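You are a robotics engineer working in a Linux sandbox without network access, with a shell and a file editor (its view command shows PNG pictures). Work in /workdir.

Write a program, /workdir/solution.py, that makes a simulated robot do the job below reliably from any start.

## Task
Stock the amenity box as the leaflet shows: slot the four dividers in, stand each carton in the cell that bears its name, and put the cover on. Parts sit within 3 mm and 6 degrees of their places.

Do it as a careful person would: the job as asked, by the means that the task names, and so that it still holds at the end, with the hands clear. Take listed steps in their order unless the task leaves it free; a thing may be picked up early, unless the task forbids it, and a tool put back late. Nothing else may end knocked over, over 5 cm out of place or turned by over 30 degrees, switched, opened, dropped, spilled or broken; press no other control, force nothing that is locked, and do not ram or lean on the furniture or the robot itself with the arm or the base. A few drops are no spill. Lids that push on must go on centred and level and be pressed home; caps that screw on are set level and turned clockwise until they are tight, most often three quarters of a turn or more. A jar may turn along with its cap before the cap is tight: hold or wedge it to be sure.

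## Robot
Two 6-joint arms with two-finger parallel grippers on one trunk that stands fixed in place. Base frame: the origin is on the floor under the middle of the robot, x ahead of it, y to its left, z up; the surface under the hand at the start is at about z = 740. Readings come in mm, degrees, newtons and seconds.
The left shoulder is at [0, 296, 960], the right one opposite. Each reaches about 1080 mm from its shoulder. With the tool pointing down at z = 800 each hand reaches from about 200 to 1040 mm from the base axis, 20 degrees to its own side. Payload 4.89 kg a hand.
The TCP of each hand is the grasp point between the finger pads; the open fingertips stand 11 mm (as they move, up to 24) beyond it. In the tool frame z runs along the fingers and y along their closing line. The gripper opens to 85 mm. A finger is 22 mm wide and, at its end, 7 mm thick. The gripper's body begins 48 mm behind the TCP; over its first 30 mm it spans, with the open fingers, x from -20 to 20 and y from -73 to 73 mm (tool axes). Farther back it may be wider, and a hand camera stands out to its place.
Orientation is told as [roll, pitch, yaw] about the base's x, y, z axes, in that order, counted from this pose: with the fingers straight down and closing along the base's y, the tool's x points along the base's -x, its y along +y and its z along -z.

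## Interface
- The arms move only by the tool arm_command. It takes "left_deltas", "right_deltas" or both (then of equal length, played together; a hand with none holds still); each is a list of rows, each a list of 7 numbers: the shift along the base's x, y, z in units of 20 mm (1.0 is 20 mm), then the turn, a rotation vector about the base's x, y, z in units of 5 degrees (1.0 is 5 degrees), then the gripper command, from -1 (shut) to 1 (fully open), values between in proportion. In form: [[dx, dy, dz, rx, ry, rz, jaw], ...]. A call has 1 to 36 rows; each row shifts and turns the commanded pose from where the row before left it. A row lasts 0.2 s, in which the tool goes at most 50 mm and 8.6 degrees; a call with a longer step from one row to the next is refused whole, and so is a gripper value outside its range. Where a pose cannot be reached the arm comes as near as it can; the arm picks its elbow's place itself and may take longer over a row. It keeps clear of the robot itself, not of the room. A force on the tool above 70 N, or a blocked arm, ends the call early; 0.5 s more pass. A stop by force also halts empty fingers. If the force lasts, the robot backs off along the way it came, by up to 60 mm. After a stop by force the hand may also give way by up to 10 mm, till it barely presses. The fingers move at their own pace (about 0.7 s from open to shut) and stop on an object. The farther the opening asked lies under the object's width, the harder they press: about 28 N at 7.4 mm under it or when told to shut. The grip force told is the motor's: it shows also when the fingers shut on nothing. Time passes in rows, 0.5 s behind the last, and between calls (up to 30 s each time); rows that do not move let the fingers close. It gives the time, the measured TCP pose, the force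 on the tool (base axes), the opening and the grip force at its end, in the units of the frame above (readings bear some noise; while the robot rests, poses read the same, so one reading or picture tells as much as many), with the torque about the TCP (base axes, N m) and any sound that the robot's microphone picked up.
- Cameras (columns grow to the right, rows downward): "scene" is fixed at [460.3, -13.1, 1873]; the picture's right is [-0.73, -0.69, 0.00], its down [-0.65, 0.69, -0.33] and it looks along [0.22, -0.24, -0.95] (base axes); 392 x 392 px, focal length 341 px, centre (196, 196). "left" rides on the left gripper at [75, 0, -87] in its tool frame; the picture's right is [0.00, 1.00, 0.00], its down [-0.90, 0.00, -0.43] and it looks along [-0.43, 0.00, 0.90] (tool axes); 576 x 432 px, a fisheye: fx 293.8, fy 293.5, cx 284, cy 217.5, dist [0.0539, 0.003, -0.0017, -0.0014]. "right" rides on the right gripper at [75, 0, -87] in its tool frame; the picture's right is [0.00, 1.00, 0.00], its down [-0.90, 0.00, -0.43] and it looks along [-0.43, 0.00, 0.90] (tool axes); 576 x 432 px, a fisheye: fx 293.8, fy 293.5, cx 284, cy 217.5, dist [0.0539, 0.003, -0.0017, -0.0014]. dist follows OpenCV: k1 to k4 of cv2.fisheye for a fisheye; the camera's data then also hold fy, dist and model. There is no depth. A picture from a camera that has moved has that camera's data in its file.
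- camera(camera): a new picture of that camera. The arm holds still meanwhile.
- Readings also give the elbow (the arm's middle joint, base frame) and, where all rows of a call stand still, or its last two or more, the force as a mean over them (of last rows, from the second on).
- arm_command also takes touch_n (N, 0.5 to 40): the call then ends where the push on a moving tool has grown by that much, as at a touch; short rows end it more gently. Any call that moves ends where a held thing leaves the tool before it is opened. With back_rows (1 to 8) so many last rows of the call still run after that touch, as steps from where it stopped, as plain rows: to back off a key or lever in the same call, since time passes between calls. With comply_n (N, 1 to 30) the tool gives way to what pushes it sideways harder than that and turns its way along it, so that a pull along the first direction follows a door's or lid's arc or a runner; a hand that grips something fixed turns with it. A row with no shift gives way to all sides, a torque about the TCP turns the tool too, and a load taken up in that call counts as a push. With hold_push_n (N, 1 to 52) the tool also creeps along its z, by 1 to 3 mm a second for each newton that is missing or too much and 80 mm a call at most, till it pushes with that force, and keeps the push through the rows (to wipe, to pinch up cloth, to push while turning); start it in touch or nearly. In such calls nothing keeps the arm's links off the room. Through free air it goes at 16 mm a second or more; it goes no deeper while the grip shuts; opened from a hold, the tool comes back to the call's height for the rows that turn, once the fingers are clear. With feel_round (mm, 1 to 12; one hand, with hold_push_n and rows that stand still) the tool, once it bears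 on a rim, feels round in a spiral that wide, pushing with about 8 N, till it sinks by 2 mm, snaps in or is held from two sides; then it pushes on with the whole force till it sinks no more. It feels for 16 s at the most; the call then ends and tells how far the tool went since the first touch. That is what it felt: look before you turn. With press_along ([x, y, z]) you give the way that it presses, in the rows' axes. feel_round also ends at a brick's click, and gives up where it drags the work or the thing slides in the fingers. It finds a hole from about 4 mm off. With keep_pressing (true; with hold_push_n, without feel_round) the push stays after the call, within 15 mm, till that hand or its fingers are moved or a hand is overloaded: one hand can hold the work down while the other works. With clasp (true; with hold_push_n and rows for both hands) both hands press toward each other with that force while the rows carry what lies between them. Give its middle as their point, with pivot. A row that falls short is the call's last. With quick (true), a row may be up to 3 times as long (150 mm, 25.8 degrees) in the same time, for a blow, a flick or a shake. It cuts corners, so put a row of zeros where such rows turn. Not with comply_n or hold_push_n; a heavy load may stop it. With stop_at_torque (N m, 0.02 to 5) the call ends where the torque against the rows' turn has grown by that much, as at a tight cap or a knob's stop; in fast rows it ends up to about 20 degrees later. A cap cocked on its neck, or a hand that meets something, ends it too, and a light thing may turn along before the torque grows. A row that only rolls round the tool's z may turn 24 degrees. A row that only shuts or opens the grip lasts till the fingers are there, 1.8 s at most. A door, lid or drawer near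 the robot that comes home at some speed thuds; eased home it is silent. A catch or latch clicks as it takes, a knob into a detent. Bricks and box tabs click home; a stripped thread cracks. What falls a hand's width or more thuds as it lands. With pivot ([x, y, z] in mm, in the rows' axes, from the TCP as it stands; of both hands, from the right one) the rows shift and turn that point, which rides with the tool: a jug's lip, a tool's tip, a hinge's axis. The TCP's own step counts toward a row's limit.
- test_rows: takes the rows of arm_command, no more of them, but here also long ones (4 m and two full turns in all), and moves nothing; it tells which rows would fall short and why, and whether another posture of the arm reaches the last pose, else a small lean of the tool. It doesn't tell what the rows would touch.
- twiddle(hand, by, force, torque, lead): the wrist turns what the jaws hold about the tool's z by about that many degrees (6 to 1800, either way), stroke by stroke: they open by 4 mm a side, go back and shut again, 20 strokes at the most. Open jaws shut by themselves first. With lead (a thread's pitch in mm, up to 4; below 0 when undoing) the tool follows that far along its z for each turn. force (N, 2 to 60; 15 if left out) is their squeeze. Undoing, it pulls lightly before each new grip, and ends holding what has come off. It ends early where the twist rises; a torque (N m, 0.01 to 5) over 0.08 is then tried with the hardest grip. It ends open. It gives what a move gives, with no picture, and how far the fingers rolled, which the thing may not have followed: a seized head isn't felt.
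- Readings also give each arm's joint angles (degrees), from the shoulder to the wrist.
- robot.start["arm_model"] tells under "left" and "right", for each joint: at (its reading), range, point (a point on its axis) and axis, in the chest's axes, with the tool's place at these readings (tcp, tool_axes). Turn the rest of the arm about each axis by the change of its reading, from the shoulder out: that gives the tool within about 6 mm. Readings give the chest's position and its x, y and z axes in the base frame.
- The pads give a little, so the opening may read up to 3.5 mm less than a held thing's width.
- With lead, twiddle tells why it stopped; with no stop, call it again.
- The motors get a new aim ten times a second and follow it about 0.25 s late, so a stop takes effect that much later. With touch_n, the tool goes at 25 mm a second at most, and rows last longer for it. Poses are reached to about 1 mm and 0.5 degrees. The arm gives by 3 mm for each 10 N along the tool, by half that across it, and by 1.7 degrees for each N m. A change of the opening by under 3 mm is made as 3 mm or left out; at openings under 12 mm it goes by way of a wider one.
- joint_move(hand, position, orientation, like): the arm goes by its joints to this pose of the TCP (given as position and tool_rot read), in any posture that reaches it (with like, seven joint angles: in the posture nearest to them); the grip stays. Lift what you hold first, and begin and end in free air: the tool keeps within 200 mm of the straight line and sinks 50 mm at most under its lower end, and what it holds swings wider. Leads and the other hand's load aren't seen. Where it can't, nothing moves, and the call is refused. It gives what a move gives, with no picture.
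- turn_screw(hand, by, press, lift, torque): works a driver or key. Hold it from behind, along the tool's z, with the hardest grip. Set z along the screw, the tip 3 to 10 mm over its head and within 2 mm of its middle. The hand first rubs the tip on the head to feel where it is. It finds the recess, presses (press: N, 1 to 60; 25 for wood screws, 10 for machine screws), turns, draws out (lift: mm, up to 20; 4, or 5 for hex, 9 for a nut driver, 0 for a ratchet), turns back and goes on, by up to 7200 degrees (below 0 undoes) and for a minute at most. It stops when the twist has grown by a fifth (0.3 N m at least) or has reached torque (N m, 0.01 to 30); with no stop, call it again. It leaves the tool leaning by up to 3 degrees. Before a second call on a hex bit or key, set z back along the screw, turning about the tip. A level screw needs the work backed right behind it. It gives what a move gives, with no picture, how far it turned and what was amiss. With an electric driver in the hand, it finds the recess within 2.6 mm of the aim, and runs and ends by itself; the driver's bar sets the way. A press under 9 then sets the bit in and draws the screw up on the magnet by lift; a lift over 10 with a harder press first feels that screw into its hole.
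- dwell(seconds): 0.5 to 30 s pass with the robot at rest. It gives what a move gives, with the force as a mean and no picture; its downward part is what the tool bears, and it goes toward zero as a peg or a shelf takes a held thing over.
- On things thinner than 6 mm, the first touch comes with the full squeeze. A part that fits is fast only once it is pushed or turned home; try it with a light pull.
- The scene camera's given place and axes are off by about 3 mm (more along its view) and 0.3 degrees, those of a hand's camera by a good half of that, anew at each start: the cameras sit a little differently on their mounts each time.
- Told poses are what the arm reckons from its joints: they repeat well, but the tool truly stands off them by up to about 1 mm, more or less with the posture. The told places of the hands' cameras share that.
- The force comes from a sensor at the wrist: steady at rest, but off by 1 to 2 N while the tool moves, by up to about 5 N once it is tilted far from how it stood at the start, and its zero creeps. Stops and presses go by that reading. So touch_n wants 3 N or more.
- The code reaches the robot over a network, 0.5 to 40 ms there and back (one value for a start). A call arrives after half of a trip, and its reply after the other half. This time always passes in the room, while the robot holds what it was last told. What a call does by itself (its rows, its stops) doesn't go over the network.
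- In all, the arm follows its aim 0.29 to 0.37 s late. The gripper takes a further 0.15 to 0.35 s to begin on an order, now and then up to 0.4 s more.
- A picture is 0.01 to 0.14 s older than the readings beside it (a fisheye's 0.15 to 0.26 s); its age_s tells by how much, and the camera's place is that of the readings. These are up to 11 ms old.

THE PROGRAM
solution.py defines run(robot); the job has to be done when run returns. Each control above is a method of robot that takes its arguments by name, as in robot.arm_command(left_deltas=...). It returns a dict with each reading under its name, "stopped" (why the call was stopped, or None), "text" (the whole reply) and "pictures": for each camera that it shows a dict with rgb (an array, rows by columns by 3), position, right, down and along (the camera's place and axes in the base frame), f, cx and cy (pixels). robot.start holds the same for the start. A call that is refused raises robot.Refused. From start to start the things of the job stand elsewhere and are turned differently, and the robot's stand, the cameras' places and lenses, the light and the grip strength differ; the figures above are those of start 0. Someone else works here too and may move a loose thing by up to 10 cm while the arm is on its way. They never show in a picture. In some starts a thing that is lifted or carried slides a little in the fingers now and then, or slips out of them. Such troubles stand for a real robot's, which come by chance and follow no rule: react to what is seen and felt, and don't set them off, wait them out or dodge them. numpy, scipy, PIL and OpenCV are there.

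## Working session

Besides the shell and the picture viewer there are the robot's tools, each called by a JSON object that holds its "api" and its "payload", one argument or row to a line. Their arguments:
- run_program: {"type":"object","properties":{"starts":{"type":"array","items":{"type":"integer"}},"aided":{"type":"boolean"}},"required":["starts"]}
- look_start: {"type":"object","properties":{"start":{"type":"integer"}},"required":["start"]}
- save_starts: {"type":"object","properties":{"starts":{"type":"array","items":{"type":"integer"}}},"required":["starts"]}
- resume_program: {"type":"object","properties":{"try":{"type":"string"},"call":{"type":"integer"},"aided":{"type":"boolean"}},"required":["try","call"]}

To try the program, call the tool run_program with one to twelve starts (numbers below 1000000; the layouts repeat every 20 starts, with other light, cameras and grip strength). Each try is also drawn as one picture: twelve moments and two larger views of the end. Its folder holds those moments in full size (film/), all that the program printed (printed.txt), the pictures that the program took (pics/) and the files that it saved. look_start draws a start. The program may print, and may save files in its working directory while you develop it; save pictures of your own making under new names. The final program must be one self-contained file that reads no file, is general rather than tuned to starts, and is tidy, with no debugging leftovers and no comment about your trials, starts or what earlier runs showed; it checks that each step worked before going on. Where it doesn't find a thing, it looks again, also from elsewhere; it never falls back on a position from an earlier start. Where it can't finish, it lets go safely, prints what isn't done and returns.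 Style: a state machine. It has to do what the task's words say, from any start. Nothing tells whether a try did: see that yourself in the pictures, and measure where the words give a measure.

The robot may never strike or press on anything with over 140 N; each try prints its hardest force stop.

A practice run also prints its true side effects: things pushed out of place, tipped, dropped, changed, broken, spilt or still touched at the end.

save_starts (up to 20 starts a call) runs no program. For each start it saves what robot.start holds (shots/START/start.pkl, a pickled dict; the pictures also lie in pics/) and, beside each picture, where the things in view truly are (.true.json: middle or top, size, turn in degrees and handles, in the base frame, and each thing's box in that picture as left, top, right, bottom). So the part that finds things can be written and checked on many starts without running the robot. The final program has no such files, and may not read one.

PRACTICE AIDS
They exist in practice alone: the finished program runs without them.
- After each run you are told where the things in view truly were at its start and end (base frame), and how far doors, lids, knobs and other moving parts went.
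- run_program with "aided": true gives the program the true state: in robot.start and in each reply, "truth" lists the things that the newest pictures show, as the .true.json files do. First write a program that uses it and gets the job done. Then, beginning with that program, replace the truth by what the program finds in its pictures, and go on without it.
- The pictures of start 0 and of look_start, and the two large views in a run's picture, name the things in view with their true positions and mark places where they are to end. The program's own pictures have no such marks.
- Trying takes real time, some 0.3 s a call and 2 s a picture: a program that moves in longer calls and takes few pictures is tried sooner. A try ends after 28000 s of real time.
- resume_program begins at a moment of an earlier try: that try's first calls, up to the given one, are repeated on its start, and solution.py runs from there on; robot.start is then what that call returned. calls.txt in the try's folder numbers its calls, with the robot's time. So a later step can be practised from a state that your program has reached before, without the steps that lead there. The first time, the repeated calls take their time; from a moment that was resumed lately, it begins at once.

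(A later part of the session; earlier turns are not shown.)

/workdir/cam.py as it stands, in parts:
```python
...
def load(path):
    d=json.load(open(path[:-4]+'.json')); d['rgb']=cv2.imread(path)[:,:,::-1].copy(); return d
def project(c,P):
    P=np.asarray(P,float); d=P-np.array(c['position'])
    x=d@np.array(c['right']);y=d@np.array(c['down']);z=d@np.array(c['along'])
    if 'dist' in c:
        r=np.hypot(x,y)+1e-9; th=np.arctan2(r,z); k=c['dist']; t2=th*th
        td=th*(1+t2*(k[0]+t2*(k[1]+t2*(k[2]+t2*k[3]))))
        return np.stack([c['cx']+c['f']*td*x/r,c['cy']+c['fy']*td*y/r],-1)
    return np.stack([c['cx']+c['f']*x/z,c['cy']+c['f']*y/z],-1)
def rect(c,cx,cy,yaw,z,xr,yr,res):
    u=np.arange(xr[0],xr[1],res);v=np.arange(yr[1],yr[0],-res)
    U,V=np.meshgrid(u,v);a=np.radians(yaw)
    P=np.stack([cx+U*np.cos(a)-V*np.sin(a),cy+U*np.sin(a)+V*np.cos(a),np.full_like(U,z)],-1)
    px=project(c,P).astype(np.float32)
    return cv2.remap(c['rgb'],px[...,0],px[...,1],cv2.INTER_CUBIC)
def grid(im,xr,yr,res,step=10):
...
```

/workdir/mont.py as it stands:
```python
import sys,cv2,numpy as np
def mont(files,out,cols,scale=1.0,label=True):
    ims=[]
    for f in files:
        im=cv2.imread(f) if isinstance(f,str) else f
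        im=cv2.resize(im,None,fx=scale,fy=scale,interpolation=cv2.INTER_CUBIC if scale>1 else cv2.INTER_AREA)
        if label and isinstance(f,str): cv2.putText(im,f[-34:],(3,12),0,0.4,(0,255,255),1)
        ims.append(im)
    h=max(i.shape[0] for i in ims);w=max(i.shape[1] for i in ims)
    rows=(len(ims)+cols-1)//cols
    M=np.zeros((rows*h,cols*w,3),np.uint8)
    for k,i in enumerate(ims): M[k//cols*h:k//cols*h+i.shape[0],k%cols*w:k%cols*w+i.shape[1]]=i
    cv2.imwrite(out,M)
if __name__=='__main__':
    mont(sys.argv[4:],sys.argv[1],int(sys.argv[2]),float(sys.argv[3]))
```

```bash
cd /workdir
python3 - <<'E'
from cam import *
import glob
from mont import mont
P='runs/002_start0/pics/'
def ray(c,u,v):
    p=cv2.fisheye.undistortPoints(np.array([[[u,v]]],float),np.array([[c['f'],0,c['cx']],[0,c['fy'],c['cy']],[0,0,1]]),np.array(c['dist']))[0,0]
    d=p[0]*np.array(c['right'])+p[1]*np.array(c['down'])+np.array(c['along']);return np.array(c['position']),d/np.linalg.norm(d)
def tri(obs):
    A=0;b=0
    for n,X,Y in obs:
        s=1818/2/576; u=575-(X%909)/s; v=431-(Y%681.3)/s
        o,d=ray(load(P+f'{n:03d}_right.png'),u,v);M=np.eye(3)-np.outer(d,d);A=A+M;b=b+M@o
    return np.linalg.solve(A,b).round(0)
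print('BL',tri([(4,213,463),(6,997,483),(8,289,1189),(11,947,1098),(13,255,1790)]))
print('BR',tri([(4,682,464),(6,1505,516),(8,815,1171),(11,1531,1126),(13,861,1782)]))
print('TL',tri([(8,297,789),(6,1010,120)]))
print('TR',tri([(6,1505,106),(11,1520,690)]))
xr=(-180,180);yr=(-80,80);res=0.3
ims=[]
c=load(P+'033_right.png')
ims.append(grid(rect(c,603,-120,85,782,xr,yr,res),xr,yr,res,20))
xr2=(-45,45);yr2=(-40,40)
ims.append(np.hstack([grid(rect(load(P+f),603,-120,85,802,xr2,yr2,0.15),xr2,yr2,0.15) for f in ('033_right.png','026_right.png')]))
ims.append(grid(rect(load(P+'046_left.png'),711,207,-15,767,xr,yr,res),xr,yr,res,20))
mont([i[:,:,::-1].copy() for i in ims],'v/a.png',1,1)
E
```

```text
BL [922. 155. 743.]
BR [ 916. -267.  745.]
TL [1077.  153. 1015.]
TR [1100. -282. 1006.]
```

View /workdir/v/a.png

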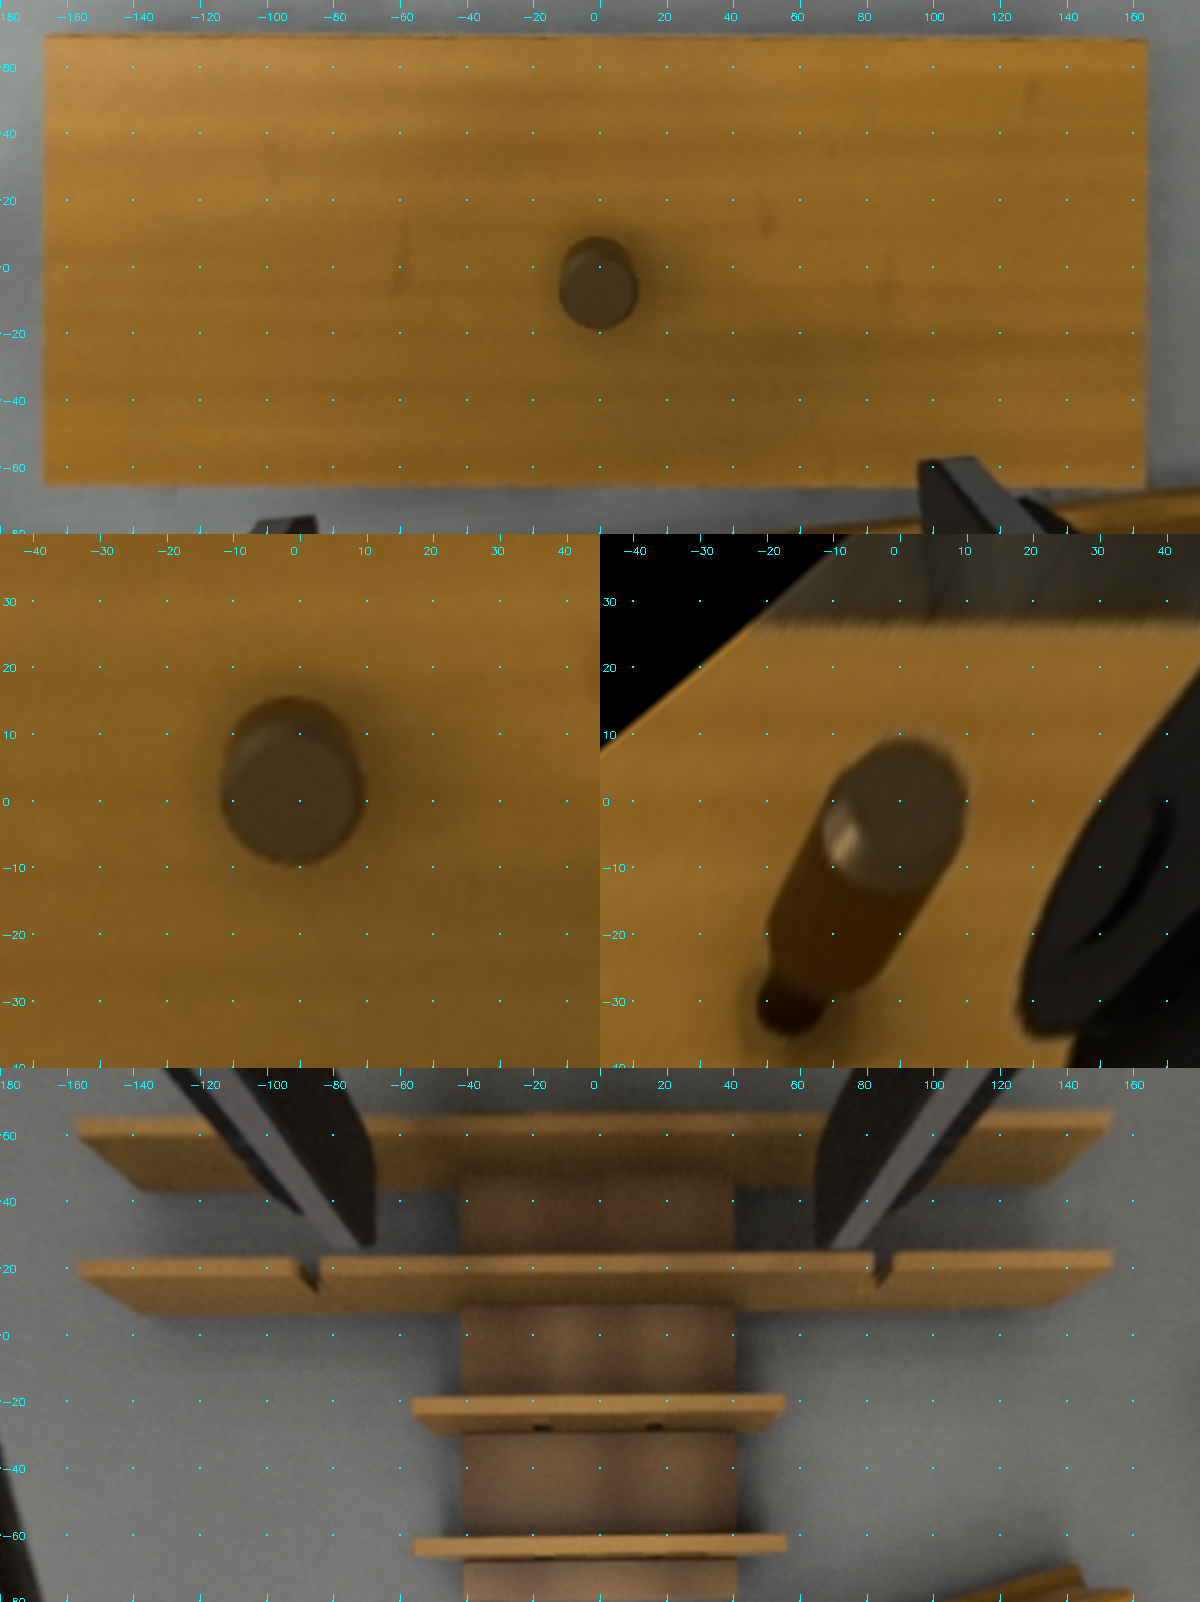

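```bash
cd /workdir; cat > data.py <<'E'
import glob,json,os,pickle,numpy as np
from cam import *
def sets():
    for d in sorted(glob.glob('runs/*/truth.json')):
        d=os.path.dirname(d)
        tr={}
        for t in json.load(open(d+'/truth.json')): tr[(t['name'],round(t['centre'][0]/8),round(t['centre'][1]/8))]=t
        yield d,[f for f in sorted(glob.glob(d+'/pics/*.png')) if 'scene' not in f],list(tr.values())
    for d in sorted(glob.glob('shots/*'),key=lambda s:int(s[6:])):
        tr={}
        for f in glob.glob(d+'/pics/*.true.json'):
            for t in json.load(open(f))['things']: tr[(t['name'],tuple(t['centre']))]=t
        yield d,[d+'/pics/000_left.png',d+'/pics/000_right.png'],list(tr.values())
E
python3 - <<'E'
from data import *
import collections
from PIL import Image, ImageDraw
S=collections.defaultdict(list)
for d,fs,tr in sets():
    for f in fs:
        c=load(f); im=cv2.GaussianBlur(c['rgb'].astype(np.float32),(0,0),0.7)+4
        box=[t for t in tr if t['name']=='amenity box'][0]['centre']
        X,Y=np.meshgrid(np.arange(box[0]-200,box[0]+100,10.),np.arange(box[1]-550,box[1]+500,10.))
        px=project(c,np.stack([X,Y,X*0+740],-1)).reshape(-1,2); px=px[(px[:,0]>20)&(px[:,0]<556)&(px[:,1]>5)&(px[:,1]<250)].astype(int)
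        if len(px)<200: continue
        v=np.log(im[px[:,1],px[:,0]]); ch=np.c_[v[:,0]-v[:,1],v[:,2]-v[:,1]]
        ok=np.abs(ch).max(1)<0.3; g=np.median(v[ok],0)
        S['table'].append([g[0]-g[1],g[2]-g[1],g[1]])
        for t in tr:
            a=np.radians(t['yaw']);u=np.array([np.cos(a),np.sin(a),0]);w=np.array([-u[1],u[0],0]);C=np.array(t['centre']);C[2]=t['foot_top_z'][1]
            if 'carton' in t['name']: P=[C+u*s*t['size'][0]/2+w*q for s in np.linspace(-.85,.85,9) for q in (-7,7)]
            elif 'cover' in t['name']: P=[C+u*s*150+w*q-[0,0,22] for s in np.linspace(-.85,.85,8) for q in (-40,40)]
            elif 'long' in t['name']: P=[C+u*s*70 for s in np.linspace(-.85,.85,8)]
            elif 'stand' in t['name']: P=[C+w*s*30 for s in np.linspace(-.85,.85,8)]
            else: continue
            p=project(c,np.array(P))
            if (p[:,0]<20).any() or (p[:,0]>556).any() or (p[:,1]<3).any() or (p[:,1]>250).any(): continue
            p=np.round(p).astype(int);q=np.median(np.log(im[p[:,1],p[:,0]]),0)-g
            S[t['name']].append([q[0]-q[1],q[2]-q[1],q[1]])
for k,v in S.items():
    v=np.array(v);print('%-20s'%k,len(v),np.median(v,0).round(2),np.percentile(v,3,0).round(2),np.percentile(v,97,0).round(2))
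E
```

```text
table                110 [ 0.02 -0.09  4.72] [-0.06 -0.16  4.54] [ 0.09 -0.02  4.95]
bamboo cover         40 [ 0.33 -0.88  0.11] [ 0.3  -1.   -0.15] [ 0.37 -0.6   0.19]
cotton buds carton   35 [0.37 0.11 0.13] [ 0.32  0.08 -0.03] [0.4  0.12 0.22]
sewing kit carton    44 [ 0.18 -0.88  0.35] [ 0.15 -1.    0.21] [ 0.19 -0.62  0.5 ]
long divider         37 [ 0.26 -0.45 -0.02] [ 0.22 -0.56 -0.51] [ 0.31 -0.35  0.15]
shower cap carton    43 [-0.36  0.38 -0.12] [-0.41  0.26 -0.28] [-0.22  0.4   0.16]
divider stand        28 [ 0.29 -0.38 -0.47] [ 0.26 -0.45 -0.69] [ 0.32 -0.29 -0.23]
shoe sponge carton   34 [ 0.02  0.04 -0.73] [ 0.01  0.01 -0.89] [ 0.03  0.05 -0.51]
dental kit carton    44 [-0.41 -0.28 -0.07] [-0.44 -0.31 -0.23] [-0.28 -0.21  0.06]
comb carton          26 [ 0.04 -0.04  0.49] [-0.   -0.05  0.41] [ 0.05 -0.02  0.59]
ear plugs carton     37 [ 0.26  0.5  -0.36] [ 0.1   0.25 -0.53] [ 0.3   0.55 -0.08]
hand cream carton    37 [ 0.82 -0.09 -0.53] [ 0.45 -0.13 -0.66] [ 0.92 -0.03 -0.1 ]
```

```bash
cd /workdir; mkdir -p src; cat > gm.py <<'E'
from cam import *
from mont import mont
import glob
def tip(w): return np.interp(w,[0,21,32,43,64,85],[24,24,23.3,22.1,17.9,11])
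def pieces(w):
    h=w/2;t=-tip(w);out=[]
    for s in (-1,1):
        out.append([(x,s*y,z) for x in(-11.5,11.5) for y,z in((h,t),(h+8,t),(h+14,t+17),(h+17,t+40),(h,t+40))])
        out.append([(x,s*y,z) for x in(-18,18) for y,z in((h,t+39),(h+27,t+39),(h+4,t+52),(6,64),(6,75),(74,75),(74,50))])
    out.append([(x,y,z) for x in(-20,20) for y in (-40,40) for z in(55,100)])
    out.append([(x,y,z) for x in(-30,30) for y in (-30,30) for z in(68,100)])
    return [np.array(p,float) for p in out]
fs=sorted(glob.glob('runs/003_start0/pics/*_left.png'))[1:]
ims=[]
for f,w in list(zip(fs,[0,6,20.8,31.9,42.8,64,85.2]))[1:]:
    c=load(f);im=np.clip(c['rgb']*2.0,0,255).astype(np.uint8)
    c['position']=[-75,0,87.5];c['right']=[0,1,0];c['down']=[.9028,0,.4301];c['along']=[.4301,0,-.9028]
    for p in pieces(w):
        cv2.polylines(im,[cv2.convexHull(project(c,p).astype(np.int32))],True,(0,255,0),1)
    ims.append(im[200:,:,::-1].copy())
mont(ims,'v/a.png',2,1.3)
E
python3 gm.py
```

```text
(no output)
```

View /workdir/v/a.png

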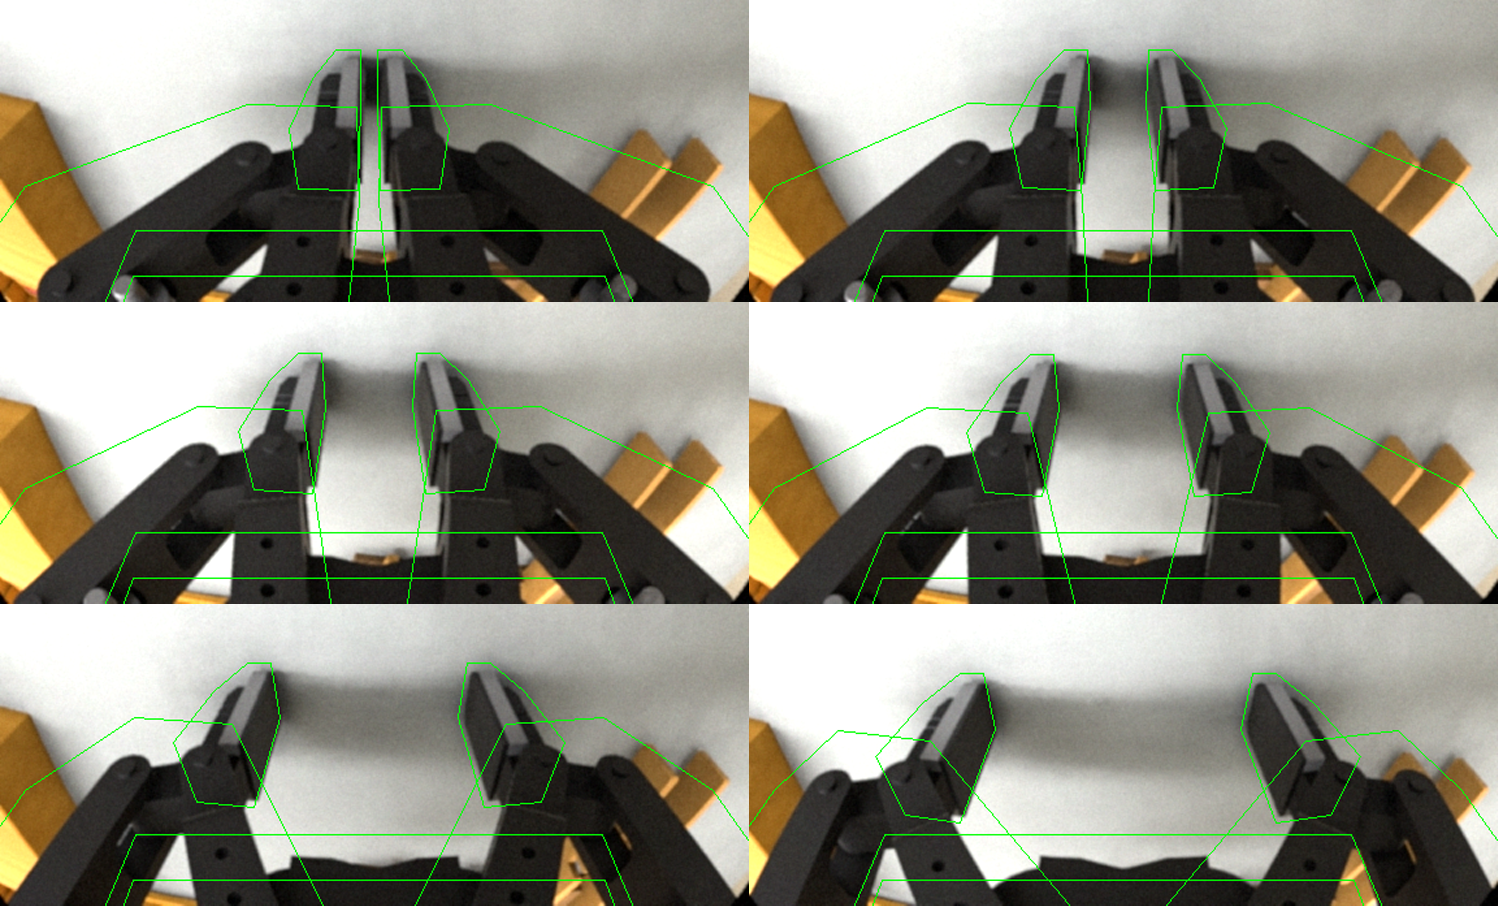

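```bash
cd /workdir; cat > src/a_kit.py <<'E'
"""Stock the amenity box: four dividers, nine cartons and the cover, in the leaflet's order.

Lengths are in mm and angles in degrees; poses are 4 x 4 matrices in the base frame.
A hand's frame lies at its TCP, with z up from the fingertips, y along the closing line
and the camera on the -x side. A part's frame lies in the middle of its underside.
"""
import itertools

import cv2
import numpy as np
from scipy.spatial.transform import Rotation

# ---------------------------------------------------------------- the kit

TABLE_Z = 740.0
BASE_SIZE = (335.0, 137.0, 7.5)
WALL_OUTER = (321.0, 123.0)
WALL_INNER = (305.0, 107.0)
FLOOR = BASE_SIZE[2]
RIM = 29.5
ROW_PITCH = 37.3
END_COLUMN = 121.0
GROOVE_X = 86.5
GROOVE_Y = ROW_PITCH / 2
NOTCH_WIDTH = 7.0
LONG_DIVIDER = (311.0, 5.0, 22.0)
SHORT_DIVIDER = (113.0, 5.0, 22.0)
LONG_CARTON = (160.0, 22.0, 34.0)
SHORT_CARTON = (55.0, 22.0, 34.0)
LONG_LABEL = (152.0, 20.0)
SHORT_LABEL = (52.0, 20.0)
COVER_SIZE = (335.0, 137.0, 40.0)
KNOB_SIZE = (22.0, 22.0, 22.0)
STAND_SIZE = (90.0, 160.0, 13.0)
STAND_SEAT = 5.0
STAND_SLOTS = ((21.0, LONG_DIVIDER), (63.0, LONG_DIVIDER),
               (-63.0, SHORT_DIVIDER), (-21.0, SHORT_DIVIDER))
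LEAFLET_WIDTH = 420.0
LEAFLET_HEIGHT = 268.0
LEAFLET_LEAN = 0.55

# name, colour of carton and label, column and row of the cell
CELLS = (("shoe sponge", "black", -1, 1), ("cotton buds", "pink", -1, 0),
         ("shower cap", "blue", -1, -1), ("comb", "white", 0, 1),
         ("dental kit", "green", 0, 0), ("dental kit", "green", 0, -1),
         ("hand cream", "red", 1, 1), ("ear plugs", "purple", 1, 0),
         ("sewing kit", "yellow", 1, -1))

# hue (direction of log R/G, log B/G against the grey table): middle, half span, least strength
HUES = {"wood": (-58, 17, 0.24), "yellow": (-82, 8, 0.40), "red": (-6, 15, 0.36),
        "pink": (17, 17, 0.20), "purple": (63, 22, 0.18), "blue": (133, 28, 0.20),
        "green": (-146, 28, 0.18)}

CAMERA_PLACE = np.array([-75.0, 0.0, 87.5])
CAMERA_AXES = np.array([[0.0, 1.0, 0.0], [0.9028, 0.0, 0.4301], [0.4301, 0.0, -0.9028]])
FULL_OPENING = 85.2


# ---------------------------------------------------------------- geometry

def pose(x=0.0, y=0.0, z=0.0, yaw=0.0, pitch=0.0, roll=0.0):
    matrix = np.eye(4)
    matrix[:3, :3] = Rotation.from_euler("xyz", [roll, pitch, yaw], degrees=True).as_matrix()
    matrix[:3, 3] = x, y, z
    return matrix


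def inverse(matrix):
    return np.linalg.inv(matrix)


def transform(matrix, points):
    return np.asarray(points, float) @ matrix[:3, :3].T + matrix[:3, 3]


def raised(matrix, height):
    return pose(z=height) @ matrix


def at_height(matrix, z):
    return raised(matrix, z - matrix[2, 3])


def yaw_of(matrix):
    return float(np.degrees(np.arctan2(-matrix[0, 1], matrix[1, 1])))


def wrap(angle, period=360.0):
    return (angle + period / 2) % period - period / 2


def difference(goal, now):
    """The shift and the rotation vector (base axes) that take one pose to another."""
    turn = Rotation.from_matrix(goal[:3, :3] @ now[:3, :3].T).as_rotvec(degrees=True)
    return np.r_[goal[:3, 3] - now[:3, 3], turn]


def step_pose(step):
    """The pose that a shift and a rotation vector stand for."""
    matrix = pose(*step[:3])
    matrix[:3, :3] = Rotation.from_rotvec(step[3:], degrees=True).as_matrix()
    return matrix


def step_of(matrix):
    return difference(matrix, np.eye(4))


def ramp(value, low, high):
    return np.clip((value - low) / (high - low), 0.0, 1.0)


def block(size, x=0.0, y=0.0, z=0.0):
    """The low and the high corner of a cuboid that stands on the given point."""
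    half = np.array([size[0] / 2, size[1] / 2, 0.0])
    foot = np.array([x, y, z])
    return np.array([foot - half, foot + half + [0.0, 0.0, size[2]]])


def corners(cuboid):
    return np.array(list(itertools.product(*cuboid.T)))


def lattice(xs, ys):
    return [(x, y) for x in xs for y in ys]


def tip_reach(width):
    """How far the fingertips stand beyond the TCP at an opening."""
    return float(np.interp(width, [0, 21, 32, 43, 64, 85], [24, 24, 23.3, 22.1, 17.9, 11]))


def gripper_pieces(width):
    """Convex pieces (corner points, hand frame) that cover fingers, links and palm."""
    half, tip = width / 2, -tip_reach(width)
    finger = ((half, tip), (half + 8, tip), (half + 14, tip + 17), (half + 17, tip + 40),
              (half, tip + 40))
    links = ((half + 2, tip + 41), (half + 27, tip + 41), (9, 64), (9, 75), (74, 75), (74, 50))
    pieces = [corners(block((40, 80, 40), z=60))]
    for side in (-1, 1):
        for profile, depth in ((finger, 11.5), (links, 16.0)):
            pieces.append(np.array([(x, side * y, z) for x in (-depth, depth)
                                    for y, z in profile]))
    return pieces


E
cat > src/b_shapes.py <<'E'
# ---------------------------------------------------------------- shapes

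class Shape:
    """What a thing looks like: solid blocks, sampled edges, and a sketch for the search."""

    def __init__(self, size):
        self.size = np.array(size)
        self.blocks = []
        self.sketch = []
        self.points = np.zeros((0, 3))
        self.along = np.zeros((0, 3))
        self.faces = np.zeros((0, 2, 3))
        self.colours = np.zeros(0, dtype="U8")
        self.flat = np.zeros(0, dtype=bool)

    def add_edge(self, start, end, face, other_face, colour, flat=False):
        """An edge between two faces; of a flat patch, the other face points out of it."""
        start, end = np.array(start, float), np.array(end, float)
        length = np.linalg.norm(end - start)
        count = max(5, int(length / 2.5))
        margin = min(1.5, length / 4) / length
        shares = np.linspace(margin, 1 - margin, count)[:, None]
        self.points = np.r_[self.points, start + shares * (end - start)]
        self.along = np.r_[self.along, np.tile((end - start) / length, (count, 1))]
        self.faces = np.r_[self.faces, np.tile([face, other_face], (count, 1, 1))]
        self.colours = np.r_[self.colours, [colour] * count]
        self.flat = np.r_[self.flat, [flat] * count]

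    def add_patch(self, cuboid, colour):
        """The outline of a cuboid's top, as a flat patch."""
        for axis, side in itertools.product((0, 1), (0, 1)):
            ends = cuboid.copy()
            ends[:, 2], ends[:, axis] = cuboid[1, 2], cuboid[side, axis]
            self.add_edge(*ends, (0, 0, 1), np.eye(3)[axis] * (2 * side - 1), colour, flat=True)

    def add_outline(self, cuboid, colour):
        """The twelve edges of a cuboid."""
        for first, second in ((2, 0), (2, 1), (1, 0)):
            for one, two in itertools.product((0, 1), (0, 1)):
                ends = cuboid.copy()
                ends[:, first], ends[:, second] = cuboid[one, first], cuboid[two, second]
                self.add_edge(*ends, np.eye(3)[first] * (2 * one - 1),
                              np.eye(3)[second] * (2 * two - 1), colour)


def slab_sketch(size, colour, margin=7.0):
    """A cuboid from above: the colour on its top, and not around it."""
    length, width = size[0] / 2, size[1] / 2
    xs = np.linspace(-length + 4, length - 4, max(3, int(length / 12) + 2))
    ys = np.linspace(-width + 4, width - 4, max(3, int(width / 12) + 2))
    return [(colour, size[2], 1.0, lattice(xs, ys)),
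            (colour, size[2], -0.6, lattice(xs, (-width - margin, width + margin))),
            (colour, size[2], -0.4, lattice((-length - margin, length + margin), ys))]


def carton_shape(size, colour):
    shape = Shape(size)
    shape.blocks = [block(size)]
    shape.add_outline(block(size), colour)
    shape.sketch = slab_sketch(size, colour)
    return shape


def divider_shape(size):
    shape = Shape(size)
    shape.blocks = [block(size)]
    half = size[0] / 2
    cuts = [-half, half]
    if size == LONG_DIVIDER:
        near, far = GROOVE_X - NOTCH_WIDTH / 2, GROOVE_X + NOTCH_WIDTH / 2
        cuts = [-half, -far, -near, near, far, half]
    for start, end in zip(cuts[::2], cuts[1::2]):
        shape.add_patch(block((end - start, size[1], size[2]), x=(start + end) / 2), "lit")
    return shape


def box_shape():
    shape = Shape((*BASE_SIZE[:2], RIM))
    height, wall = RIM - FLOOR, (WALL_OUTER[0] - WALL_INNER[0]) / 2
    shape.blocks = [block(BASE_SIZE)]
    for side in (-1, 1):
        shape.blocks += [
            block((WALL_OUTER[0], wall, height), y=side * (WALL_INNER[1] + wall) / 2, z=FLOOR),
            block((wall, WALL_OUTER[1], height), x=side * (WALL_INNER[0] + wall) / 2, z=FLOOR)]
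    shape.add_outline(block(BASE_SIZE), "wood")
    shape.add_outline(block((*WALL_OUTER, height), z=FLOOR), "wood")
    for _, colour, column, row in CELLS:
        label = SHORT_LABEL if column else LONG_LABEL
        shape.add_patch(block((*label, 0.0), column * END_COLUMN, row * ROW_PITCH, FLOOR), colour)
    return shape


def box_sketch(stocked):
    """The box from above, with cartons in the cells whose numbers are given."""
    rim = (lattice(np.linspace(-150, 150, 9), (-57, 57)) + lattice((-156, 156), (-35, 0, 35)))
    around = (lattice(np.linspace(-150, 150, 7), (-82, 82)) + lattice((-182, 182), (-35, 0, 35)))
    sketch = [("wood", RIM, 0.4, rim), ("wood", FLOOR, -0.3, around)]
    for number, (_, colour, column, row) in enumerate(CELLS):
        xs = column * END_COLUMN + np.array((-15, 0, 15) if column else (-65, -45, 45, 65))
        height = FLOOR + (SHORT_CARTON[2] if number in stocked else 0.0)
        sketch.append((colour, height, 0.6 / len(CELLS),
                       lattice(xs, row * ROW_PITCH + np.array((-5, 5)))))
    return sketch


def cover_shape():
    shape = Shape(COVER_SIZE)
    shape.blocks = [block(COVER_SIZE), block(KNOB_SIZE, z=COVER_SIZE[2])]
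    shape.add_outline(block(COVER_SIZE), "wood")
    shape.sketch = slab_sketch(COVER_SIZE, "wood", margin=9.0)
    shape.sketch[0] = ("wood", COVER_SIZE[2], 1.0,
                       lattice(np.linspace(-162, 162, 10), np.linspace(-63, 63, 7)))
    return shape


def stand_shape():
    shape = Shape(STAND_SIZE)
    shape.blocks = [block(STAND_SIZE)]
    shape.add_outline(block(STAND_SIZE), "wood")
    return shape


def stand_sketch(slots):
    """The stand from above, with dividers in the slots whose numbers are given."""
    top = STAND_SEAT + LONG_DIVIDER[2]
    sketch = [("wood", STAND_SIZE[2], 0.6, lattice((-39, 0, 39), np.linspace(-74, 74, 7))),
              ("wood", STAND_SIZE[2], -0.5, lattice((-30, 0, 30), (-92, 92))),
              ("wood", STAND_SIZE[2], -0.5, lattice((-54, 54), (-42, 0, 42)))]
    xs = np.r_[np.linspace(-150, -65, 5), np.linspace(65, 150, 5)]
    ys = [y for number, (y, size) in enumerate(STAND_SLOTS)
          if number in slots and size == LONG_DIVIDER]
    sketch.append(("wood", top - 5, 0.4, lattice(xs, ys)) if ys
                  else ("wood", STAND_SIZE[2], 0.4, lattice((-39, 39), (-74, -42, 0, 42, 74))))
    return sketch


def leaflet_shape():
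    """The leaflet's frame lies in the middle of its lower edge; it leans back along +x."""
    shape = Shape((LEAFLET_HEIGHT * LEAFLET_LEAN, LEAFLET_WIDTH, LEAFLET_HEIGHT))
    half = LEAFLET_WIDTH / 2
    for z in np.arange(0.0, LEAFLET_HEIGHT, 30.0):
        front = z * LEAFLET_LEAN
        shape.blocks.append(np.array([[front, -half, z], [210.0, half, z + 30.0]]))
    ys = np.linspace(-half + 6, half - 6, 12)
    shape.sketch = [("paper", 9.0, 0.4, lattice([6.0], ys)),
                    ("paper", 3.0, -0.5, lattice([-9.0], ys))]
    for z in (30.0, 70.0, 110.0):
        x = [z * LEAFLET_LEAN]
        shape.sketch += [("paper", z, 0.2, lattice(x, (-half + 5, -70, 70, half - 5))),
                         ("paper", z, -0.17, lattice(x, (-half - 12, half + 12)))]
    return shape


class Thing:
    """A thing of the job and where it was last seen (None while it is not known)."""

    def __init__(self, name, shape, colour="wood"):
        self.name, self.shape, self.colour = name, shape, colour
        self.pose = None


E
cat > src/c_see.py <<'E'
# ---------------------------------------------------------------- pictures

def sample(image, pixels):
    """Values of an image at (column, row) places of any array shape."""
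    flat = pixels.reshape(-1, 2).astype(np.float32)
    padded = np.resize(flat, (-(-len(flat) // 512), 512, 2))
    values = cv2.remap(image, padded, None, cv2.INTER_LINEAR, borderMode=cv2.BORDER_CONSTANT)
    values = values.reshape(-1, *image.shape[2:])[:len(flat)]
    return values.reshape(pixels.shape[:-1] + image.shape[2:])


def hidden(eye, points, things):
    """Which of the points lie behind a block of these things, seen from the eye."""
    result = np.zeros(len(points), dtype=bool)
    for shape, where in things:
        local = inverse(where)
        start, way = transform(local, eye), transform(local, points) - transform(local, eye)
        way = np.where(np.abs(way) < 1e-9, 1e-9, way)
        for low, high in shape.blocks:
            first, second = (low + 0.3 - start) / way, (high - 0.3 - start) / way
            enter, leave = np.minimum(first, second).max(1), np.maximum(first, second).min(1)
            result |= (enter < leave) & (enter < 1.0) & (leave > 0.0)
    return result


class View:
    """A hand camera's picture, with its lens and its colours set against the grey table."""

    def __init__(self, picture, width, grey=None):
        self.eye = np.array(picture["position"], float)
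        self.axes = np.array([picture["right"], picture["down"], picture["along"]], float)
        self.focal = np.array([picture["f"], picture.get("fy", picture["f"])])
        self.centre = np.array([picture["cx"], picture["cy"]])
        self.dist = picture.get("dist", np.zeros(4))
        self.hand = np.eye(4)
        self.hand[:3, :3] = Rotation.from_matrix(self.axes.T @ CAMERA_AXES).as_matrix()
        self.hand[:3, 3] = self.eye - self.hand[:3, :3] @ CAMERA_PLACE
        self.image = cv2.GaussianBlur(picture["rgb"].astype(np.float32), (0, 0), 0.7)
        self.free = self._free_pixels(width)
        logs = np.log(self.image + 4.0)
        self.grey = self._table_grey(logs, grey)
        logs -= self.grey
        self.level = logs[..., 1]
        self.tint = logs[..., 0] - self.level, logs[..., 2] - self.level
        self._evidence = {}

    def project(self, points):
        local = (np.asarray(points, float) - self.eye) @ self.axes.T
        radius = np.hypot(local[..., 0], local[..., 1]) + 1e-9
        angle = np.minimum(np.arctan2(radius, local[..., 2]), 1.6)
        bent = angle * np.polyval(np.r_[self.dist[::-1], 1.0], angle * angle)
        return self.centre + self.focal * local[..., :2] * (bent / radius)[..., None]

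    def _free_pixels(self, width):
        """1 where the picture shows the room, 0 where it shows the gripper or the lens's rim."""
        rows, columns = self.image.shape[:2]
        free = np.zeros((rows, columns), np.uint8)
        cv2.circle(free, tuple(int(c) for c in self.centre), int(1.12 * self.focal[0]), 1, -1)
        free[:3], free[-3:], free[:, :3], free[:, -3:] = 0, 0, 0, 0
        for piece in gripper_pieces(width):
            outline = self.project(transform(self.hand, piece))
            cv2.fillConvexPoly(free, cv2.convexHull(np.round(outline).astype(np.int32)), 0)
        free[int(self.centre[1] + 0.6 * self.focal[1]):] = 0
        return free.astype(np.float32)

    def _table_grey(self, logs, earlier):
        """The table's log colour; the camera's earlier value serves where little of it shows."""
        xs, ys = np.meshgrid(np.arange(450.0, 1000.0, 5.0), np.arange(-600.0, 600.0, 5.0))
        pixels = self.project(np.stack([xs, ys, np.full_like(xs, TABLE_Z)], -1)).reshape(-1, 2)
        values = sample(logs, pixels)[sample(self.free, pixels) > 0.99]
        cast = np.zeros(3) if earlier is None else earlier - earlier[1]
        tints = values - values[:, 1:2] - cast
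        values = values[np.abs(tints).max(1, initial=0.0) < (0.3 if earlier is None else 0.12)]
        if len(values) >= 200:
            return np.median(values, axis=0)
        return np.median(logs.reshape(-1, 3), axis=0) if earlier is None else earlier

    def evidence(self, colour):
        """How well each pixel agrees with a colour, from 0 to 1."""
        if colour not in self._evidence:
            self._evidence[colour] = self._weigh(colour).astype(np.float32)
        return self._evidence[colour]

    def _weigh(self, colour):
        strength = np.hypot(*self.tint)
        if colour == "lit":
            return 2.5 * (self.level + self.tint[0]) + 0.6 * self.evidence("wood")
        if colour == "paper":
            return cv2.dilate(ramp(strength, 0.25, 0.15) * ramp(self.level, 0.05, 0.25),
                              np.ones((3, 3)))
        if colour == "white":
            return ramp(strength, 0.28, 0.16) * ramp(self.level, 0.08, 0.36)
        if colour == "black":
            return ramp(strength, 0.28, 0.16) * ramp(self.level, -0.3, -0.62)
        if colour == "table":
            return ramp(strength, 0.16, 0.09) * ramp(np.abs(self.level + 0.15), 0.62, 0.45)
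        middle, span, least = HUES[colour]
        off = np.abs(wrap(np.degrees(np.arctan2(self.tint[1], self.tint[0])) - middle))
        return ramp(off, span + 3.0, span - 3.0) * ramp(strength, 0.6 * least, 1.3 * least)


def top_view(views, colour, z, xs, ys, screens):
    """The evidence for a colour on a level plane, blended from the views that see each spot."""
    grid = np.stack([*np.meshgrid(xs, ys, indexing="ij"), np.full((len(xs), len(ys)), z)], -1)
    total, weights = np.zeros(grid.shape[:2]), np.full(grid.shape[:2], 1e-9)
    for view in views:
        pixels = view.project(grid)
        free = view.free.copy()
        for shape, where in screens:
            points = np.concatenate([corners(cuboid) for cuboid in shape.blocks])
            outline = np.round(view.project(transform(where, points))).astype(np.int32)
            cv2.fillConvexPoly(free, cv2.convexHull(outline), 0.0)
        weight = sample(free, pixels) * (300.0 / np.linalg.norm(grid - view.eye, axis=-1)) ** 4
        total += weight * sample(view.evidence(colour), pixels)
        weights += weight
    return (total / weights).astype(np.float32)


def scan(views, sketch, area, cell, yaws, screens, barred):
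    """Try a sketch at every place of a grid and every yaw; gives the best score and pose."""
    pad = int(max(np.hypot(*point) for *_, points in sketch for point in points) / cell) + 2
    xs, ys = (low + cell * np.arange(-pad, int((high - low) / cell) + 1 + pad)
              for low, high in area)
    maps = {key: top_view(views, *key, xs, ys, screens) for key in {part[:2] for part in sketch}}
    xs, ys = xs[pad:-pad], ys[pad:-pad]
    penalty = np.zeros((len(xs), len(ys)), np.float32)
    for spot, radius in barred:
        penalty[np.hypot(xs[:, None] - spot[0], ys[None, :] - spot[1]) < radius] = -2.0
    best = (-np.inf, None)
    for yaw in yaws:
        turn, score = pose(yaw=yaw)[:2, :2], penalty.copy()
        for colour, z, weight, points in sketch:
            part = np.zeros_like(score)
            for i, j in np.round(np.array(points) @ turn.T / cell).astype(int) + pad:
                part += maps[colour, z][i:i + len(xs), j:j + len(ys)]
            score += part * (weight / len(points))
        i, j = np.unravel_index(score.argmax(), score.shape)
        if score[i, j] > best[0]:
            best = (float(score[i, j]), pose(xs[i], ys[j], TABLE_Z, yaw))
    return best


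def around(where, radius):
    return [(middle - radius, middle + radius) for middle in where[:2, 3]]


def seek(views, sketch, area, yaws, screens=(), barred=(), lift=0.0):
    """The score (1 at best) and the pose of a sketch's best match within an area."""
    sketch = [(colour, TABLE_Z + lift + z, weight, points) for colour, z, weight, points in sketch]
    _, rough = scan(views, sketch, area, 4.0, yaws, screens, barred)
    yaws = yaw_of(rough) + np.arange(-6.0, 6.1, 1.0)
    score, found = scan(views, sketch, around(rough, 8.0), 1.0, yaws, screens, barred)
    return score, raised(found, lift)


class Fit:
    """A fitted pose, the share of the edges in view that bear it out, and its spread."""

    def __init__(self, where, support=0.0, count=0, spread=np.full(6, np.inf)):
        self.pose, self.support, self.count, self.spread = where, support, count, spread


def edges_in_view(view, shape, where, others):
    """The shape's edge points that the view shows, with their outward normals in the picture."""
    points, turn = transform(where, shape.points), where[:3, :3]
    faces = shape.faces @ turn.T
    sight = view.eye - points
    facing = np.einsum("nij,nj->ni", faces, sight / np.linalg.norm(sight, axis=1)[:, None])
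    crease = (facing > 0).all(1) & ~shape.flat
    upper = faces[:, 0, 2] >= faces[:, 1, 2]
    first = shape.flat | np.where(crease, upper, facing[:, 0] > 0)
    outward = np.where(first[:, None], faces[:, 1], faces[:, 0])
    seen = np.where(shape.flat, facing[:, 0] > 0, (facing > 0).any(1))
    seen &= ~crease | ((facing.min(1) > 0.12) & (faces[:, :, 2].max(1) > 0.7))
    pixels = view.project(points)
    tangent = view.project(points + shape.along @ turn.T) - pixels
    normal = tangent[:, ::-1] * [1, -1] / (np.linalg.norm(tangent, axis=1)[:, None] + 1e-9)
    normal *= np.sign(np.sum(normal * (view.project(points + outward) - pixels), 1))[:, None]
    for offset in (-2.5, 2.5):
        seen &= sample(view.free, pixels + offset * normal) > 0.99
    seen[seen] = ~hidden(view.eye, points[seen], [(shape, where), *others])
    for offset in (-1.2, 1.2):
        seen[seen] = ~hidden(view.eye, (points + offset * outward)[seen], others)
    colours = np.where(crease, "lit", shape.colours)
    return shape.points[seen], pixels[seen], normal[seen], colours[seen]


def match_edges(view, pixels, normals, colours, reach):
    """The strongest step out of each point's colour along its normal: offset and strength."""
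    offsets = np.arange(-reach - 2.5, reach + 2.51, 0.5)
    lines = pixels[:, None] + offsets[None, :, None] * normals[:, None]
    profile = sample(view.image, lines) / np.exp(view.grey[1])
    contrast = np.linalg.norm(profile[:, 6:-4] - profile[:, 4:-6], axis=-1)
    drop = np.zeros_like(contrast)
    for colour in set(colours):
        evidence = sample(view.evidence(colour), lines[colours == colour])
        drop[colours == colour] = evidence[:, :-10] - evidence[:, 10:]
    offsets = offsets[5:-5]
    peak = np.zeros(contrast.shape, dtype=bool)
    peak[:, 1:-1] = (contrast[:, 1:-1] >= contrast[:, :-2]) & (contrast[:, 1:-1] > contrast[:, 2:])
    merit = np.sqrt(contrast) * ramp(drop, 0.05, 0.5) * peak * (sample(view.free, lines[:, 5:-5]) > 0.99)
    best = np.clip((merit * (1 - 0.4 * (offsets / reach) ** 2)).argmax(1), 1, len(offsets) - 2)
    rows = np.arange(len(best))
    before, middle, after = (contrast[rows, best + k] for k in (-1, 0, 1))
    fine = np.clip(0.25 * (before - after) / np.minimum(before - 2 * middle + after, -1e-6), -0.3, 0.3)
    return offsets[best] + fine, ramp(merit[rows, best], 0.08, 0.3)


def fit_edges(views, shape, guess, leeway, others=(), reaches=(8, 5, 3, 2, 2)):
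    """Fit a shape's edges to the views; leeway is how far each of the six axes may be off."""
    where, stiffness = guess, np.diag(1.0 / np.square(leeway))
    result = Fit(guess)
    for reach in reaches:
        misses, slopes, weights = [], [], []
        for view in views:
            points, pixels, normals, colours = edges_in_view(view, shape, where, others)
            if len(points) < 5:
                continue
            miss, weight = match_edges(view, pixels, normals, colours, reach)
            moved = [view.project(transform(where @ step_pose(0.01 * axis), points))
                     for axis in np.eye(6)]
            slopes.append(np.sum((np.array(moved) - pixels) * normals, -1).T / 0.01)
            misses.append(miss)
            weights.append(weight)
        if not misses:
            return Fit(guess)
        misses, slopes, weights = map(np.concatenate, (misses, slopes, weights))
        drift, step = step_of(inverse(guess) @ where), np.zeros(6)
        for scale in np.geomspace(reach, max(0.5, reach / 6), 6):
            trust = weights / (1 + ((misses - slopes @ step) / scale) ** 2) ** 2
            normal = slopes.T @ (trust[:, None] * slopes) + stiffness
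            step = np.linalg.solve(normal, slopes.T @ (trust * misses) - stiffness @ drift)
        where = where @ step_pose(step)
        agree = (np.abs(misses - slopes @ step) < 1.0) & (weights > 0.2)
        result = Fit(where, float(agree.mean()), int(agree.sum()),
                     np.sqrt(np.diag(np.linalg.inv(normal))))
    return result


E
cat > build.sh <<'E'
cat src/[a-m]_*.py > core.py
E
sh build.sh
cat > t_seek.py <<'E'
from data import *
import core as S, time, sys
AREA=[(280,1120),(-720,720)]
def mkview(f,w=85.2,grey=None):
    c=load(f); 
    if 'dist' in c: c['dist']=np.array(c['dist'])
    return S.View(c,w,grey)
if __name__=='__main__':
  for d,fs,tr in sets():
    if 'runs' not in d: continue
    t0=time.time()
    V=[mkview(f) for f in fs[2:]]
    out=[]
    def rep(name,sc,P,off=0,per=180):
        c=[t for t in tr if t['name'].startswith(name)]
        if not c: out.append(f'{name[:4]} {sc:.2f} ({P[0,3]:.0f},{P[1,3]:.0f},{S.yaw_of(P):.0f})');return
        t=min(c,key=lambda t:np.hypot(*(P[:2,3]-t['centre'][:2])))
        out.append(f"{name[:4]} {sc:.2f} {np.hypot(*(P[:2,3]-t['centre'][:2])):.0f}/{S.wrap(S.yaw_of(P)-t['yaw']-off,per):.0f}")
    ls=S.leaflet_shape();sc,L=S.seek(V,ls.sketch,[(600,1100),(-400,400)],np.arange(-40,41,4));rep('Leaf',sc,L)
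    scr=[(ls,L)]
    sc,B=S.seek(V,S.box_sketch(()),AREA,np.arange(0,360,5),scr);rep('amenity',sc,B,per=360)
    cs=S.cover_shape();sc,C=S.seek(V,cs.sketch,AREA,np.arange(0,180,4),scr,[(B[:2,3],100)]);rep('bamboo',sc,C)
    scr+=[(S.box_shape(),B),(cs,C)]
    sc,P=S.seek(V,S.stand_sketch(range(4)),AREA,np.arange(0,360,4),scr);rep('divider',sc,P,90,360)
    bar=[]
    for name,col,c,r in S.CELLS:
        sh=S.carton_shape(S.SHORT_CARTON if c else S.LONG_CARTON,col)
        sc,P=S.seek(V,sh.sketch,AREA,np.arange(0,180,6),scr,bar);rep(name,sc,P)
        sc2,_=S.seek(V,sh.sketch,AREA,np.arange(0,180,6),scr,bar+[(P[:2,3],30)]+[(S.transform(P,[x,0,0])[:2],25) for x in (-80,-40,40,80) if not c]); out[-1]+=f'[{sc2:.2f}]'
        bar+=[(S.transform(P,[x,0,0])[:2],25) for x in ((0,) if c else (-80,-40,0,40,80))]
    print(d[-3:],' | '.join(out),round(time.time()-t0))
E
python3 t_seek.py
```

```text
100 Leaf 0.80 (920,-55,-0) | amen 0.85 2/0 | bamb 0.67 7/0 | divi 0.90 6/1 | shoe 0.66 335/-78[0.64] | cott 0.82 10/14[0.22] | show 0.76 5/-7[0.51] | comb 0.94 4/-1[0.42] | dent 0.89 6/-1[0.76] | dent 0.76 7/1[0.27] | hand 0.91 5/7[0.40] | ear  0.92 9/2[0.36] | sewi 0.93 9/-3[0.41] 6
101 Leaf 0.93 (873,71,4) | amen 0.81 1/0 | bamb 0.83 3/0 | divi 0.98 4/1 | shoe 0.70 801/20[0.72] | cott 0.92 12/2[0.34] | show 0.69 13/1[0.44] | comb 0.94 3/0[0.54] | dent 0.93 9/1[0.79] | dent 0.79 5/2[0.24] | hand 1.00 10/-2[0.33] | ear  0.63 5/6[0.51] | sewi 0.88 10/-9[0.38] 6
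102 Leaf 0.73 (923,-60,-12) | amen 0.86 2/-0 | bamb 0.66 129/-86 | divi 0.93 5/0 | shoe 0.70 201/-4[0.60] | cott 0.97 5/1[0.42] | show 0.76 3/3[0.60] | comb 0.90 1/-1[0.53] | dent 0.89 3/0[0.68] | dent 0.68 2/-2[0.38] | hand 0.85 8/-24[0.28] | ear  0.88 6/-2[0.51] | sewi 0.77 0/6[0.49] 5
103 Leaf 0.86 (784,-53,2) | amen 0.79 3/0 | bamb 0.82 4/1 | divi 0.95 1/0 | shoe 0.89 3/-1[0.80] | cott 1.00 6/3[0.30] | show 0.74 6/1[0.57] | comb 0.97 4/-1[0.42] | dent 0.99 6/-1[0.80] | dent 0.80 7/0[0.26] | hand 0.79 8/7[0.29] | ear  0.86 5/-1[0.39] | sewi 1.00 9/1[0.40] 6
104 Leaf 0.86 (980,62,6) | amen 0.85 4/-0 | bamb 0.65 139/-88 | divi 0.98 2/0 | shoe 0.77 5/-3[0.59] | cott 0.66 2/-1[0.45] | show 0.71 3/1[0.39] | comb 0.94 4/-1[0.28] | dent 0.70 4/0[0.68] | dent 0.68 3/-2[0.42] | hand 0.81 4/22[0.28] | ear  0.91 4/0[0.38] | sewi 0.87 3/-3[0.39] 6
105 Leaf 0.93 (940,146,2) | amen 0.84 4/1 | bamb 0.91 6/-1 | divi 0.98 5/0 | shoe 0.80 12/14[0.75] | cott 0.76 8/-23[0.26] | show 0.65 4/2[0.34] | comb 0.97 2/-1[0.53] | dent 0.90 3/-0[0.70] | dent 0.70 3/-1[0.32] | hand 0.78 12/0[0.51] | ear  0.69 6/0[0.34] | sewi 0.99 5/-6[0.37] 6
106 Leaf 0.88 (945,120,-2) | amen 0.81 6/1 | bamb 0.75 4/0 | divi 0.94 4/-0 | shoe 0.87 10/-3[0.84] | cott 0.90 10/3[0.26] | show 0.89 2/-1[0.32] | comb 0.86 1/0[0.51] | dent 0.75 3/-2[0.57] | dent 0.57 5/-1[0.55] | hand 0.66 3/-19[0.40] | ear  0.73 3/-1[0.37] | sewi 0.63 5/2[0.32] 6
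107 Leaf 0.85 (788,182,5) | amen 0.78 3/0 | bamb 0.90 3/0 | divi 1.00 7/-0 | shoe 0.85 313/4[0.83] | cott 0.73 5/-8[0.48] | show 0.83 3/-3[0.38] | comb 0.90 3/0[0.55] | dent 0.80 1/-1[0.70] | dent 0.70 5/0[0.34] | hand 0.94 3/0[0.44] | ear  1.00 5/-5[0.45] | sewi 1.00 4/0[0.37] 6
108 Leaf 0.78 (874,-22,-7) | amen 0.86 6/0 | bamb 0.79 4/0 | divi 0.91 3/0 | shoe 0.86 7/4[0.55] | cott 0.88 6/-4[0.29] | show 0.97 1/-4[0.39] | comb 0.92 2/-1[0.29] | dent 0.93 3/3[0.85] | dent 0.85 4/0[0.32] | hand 1.00 4/-7[0.42] | ear  0.87 3/5[0.39] | sewi 0.96 6/4[0.41] 6
109 Leaf 0.93 (746,-124,-0) | amen 0.87 4/-0 | bamb 0.86 9/0 | divi 0.96 10/0 | shoe 0.82 259/47[0.79] | cott 1.00 4/-9[0.38] | show 1.00 4/-3[0.33] | comb 0.98 2/0[0.40] | dent 0.88 3/0[0.78] | dent 0.78 9/-1[0.23] | hand 1.00 4/-6[0.36] | ear  0.73 2/-1[0.49] | sewi 1.00 6/-4[0.40] 6
```

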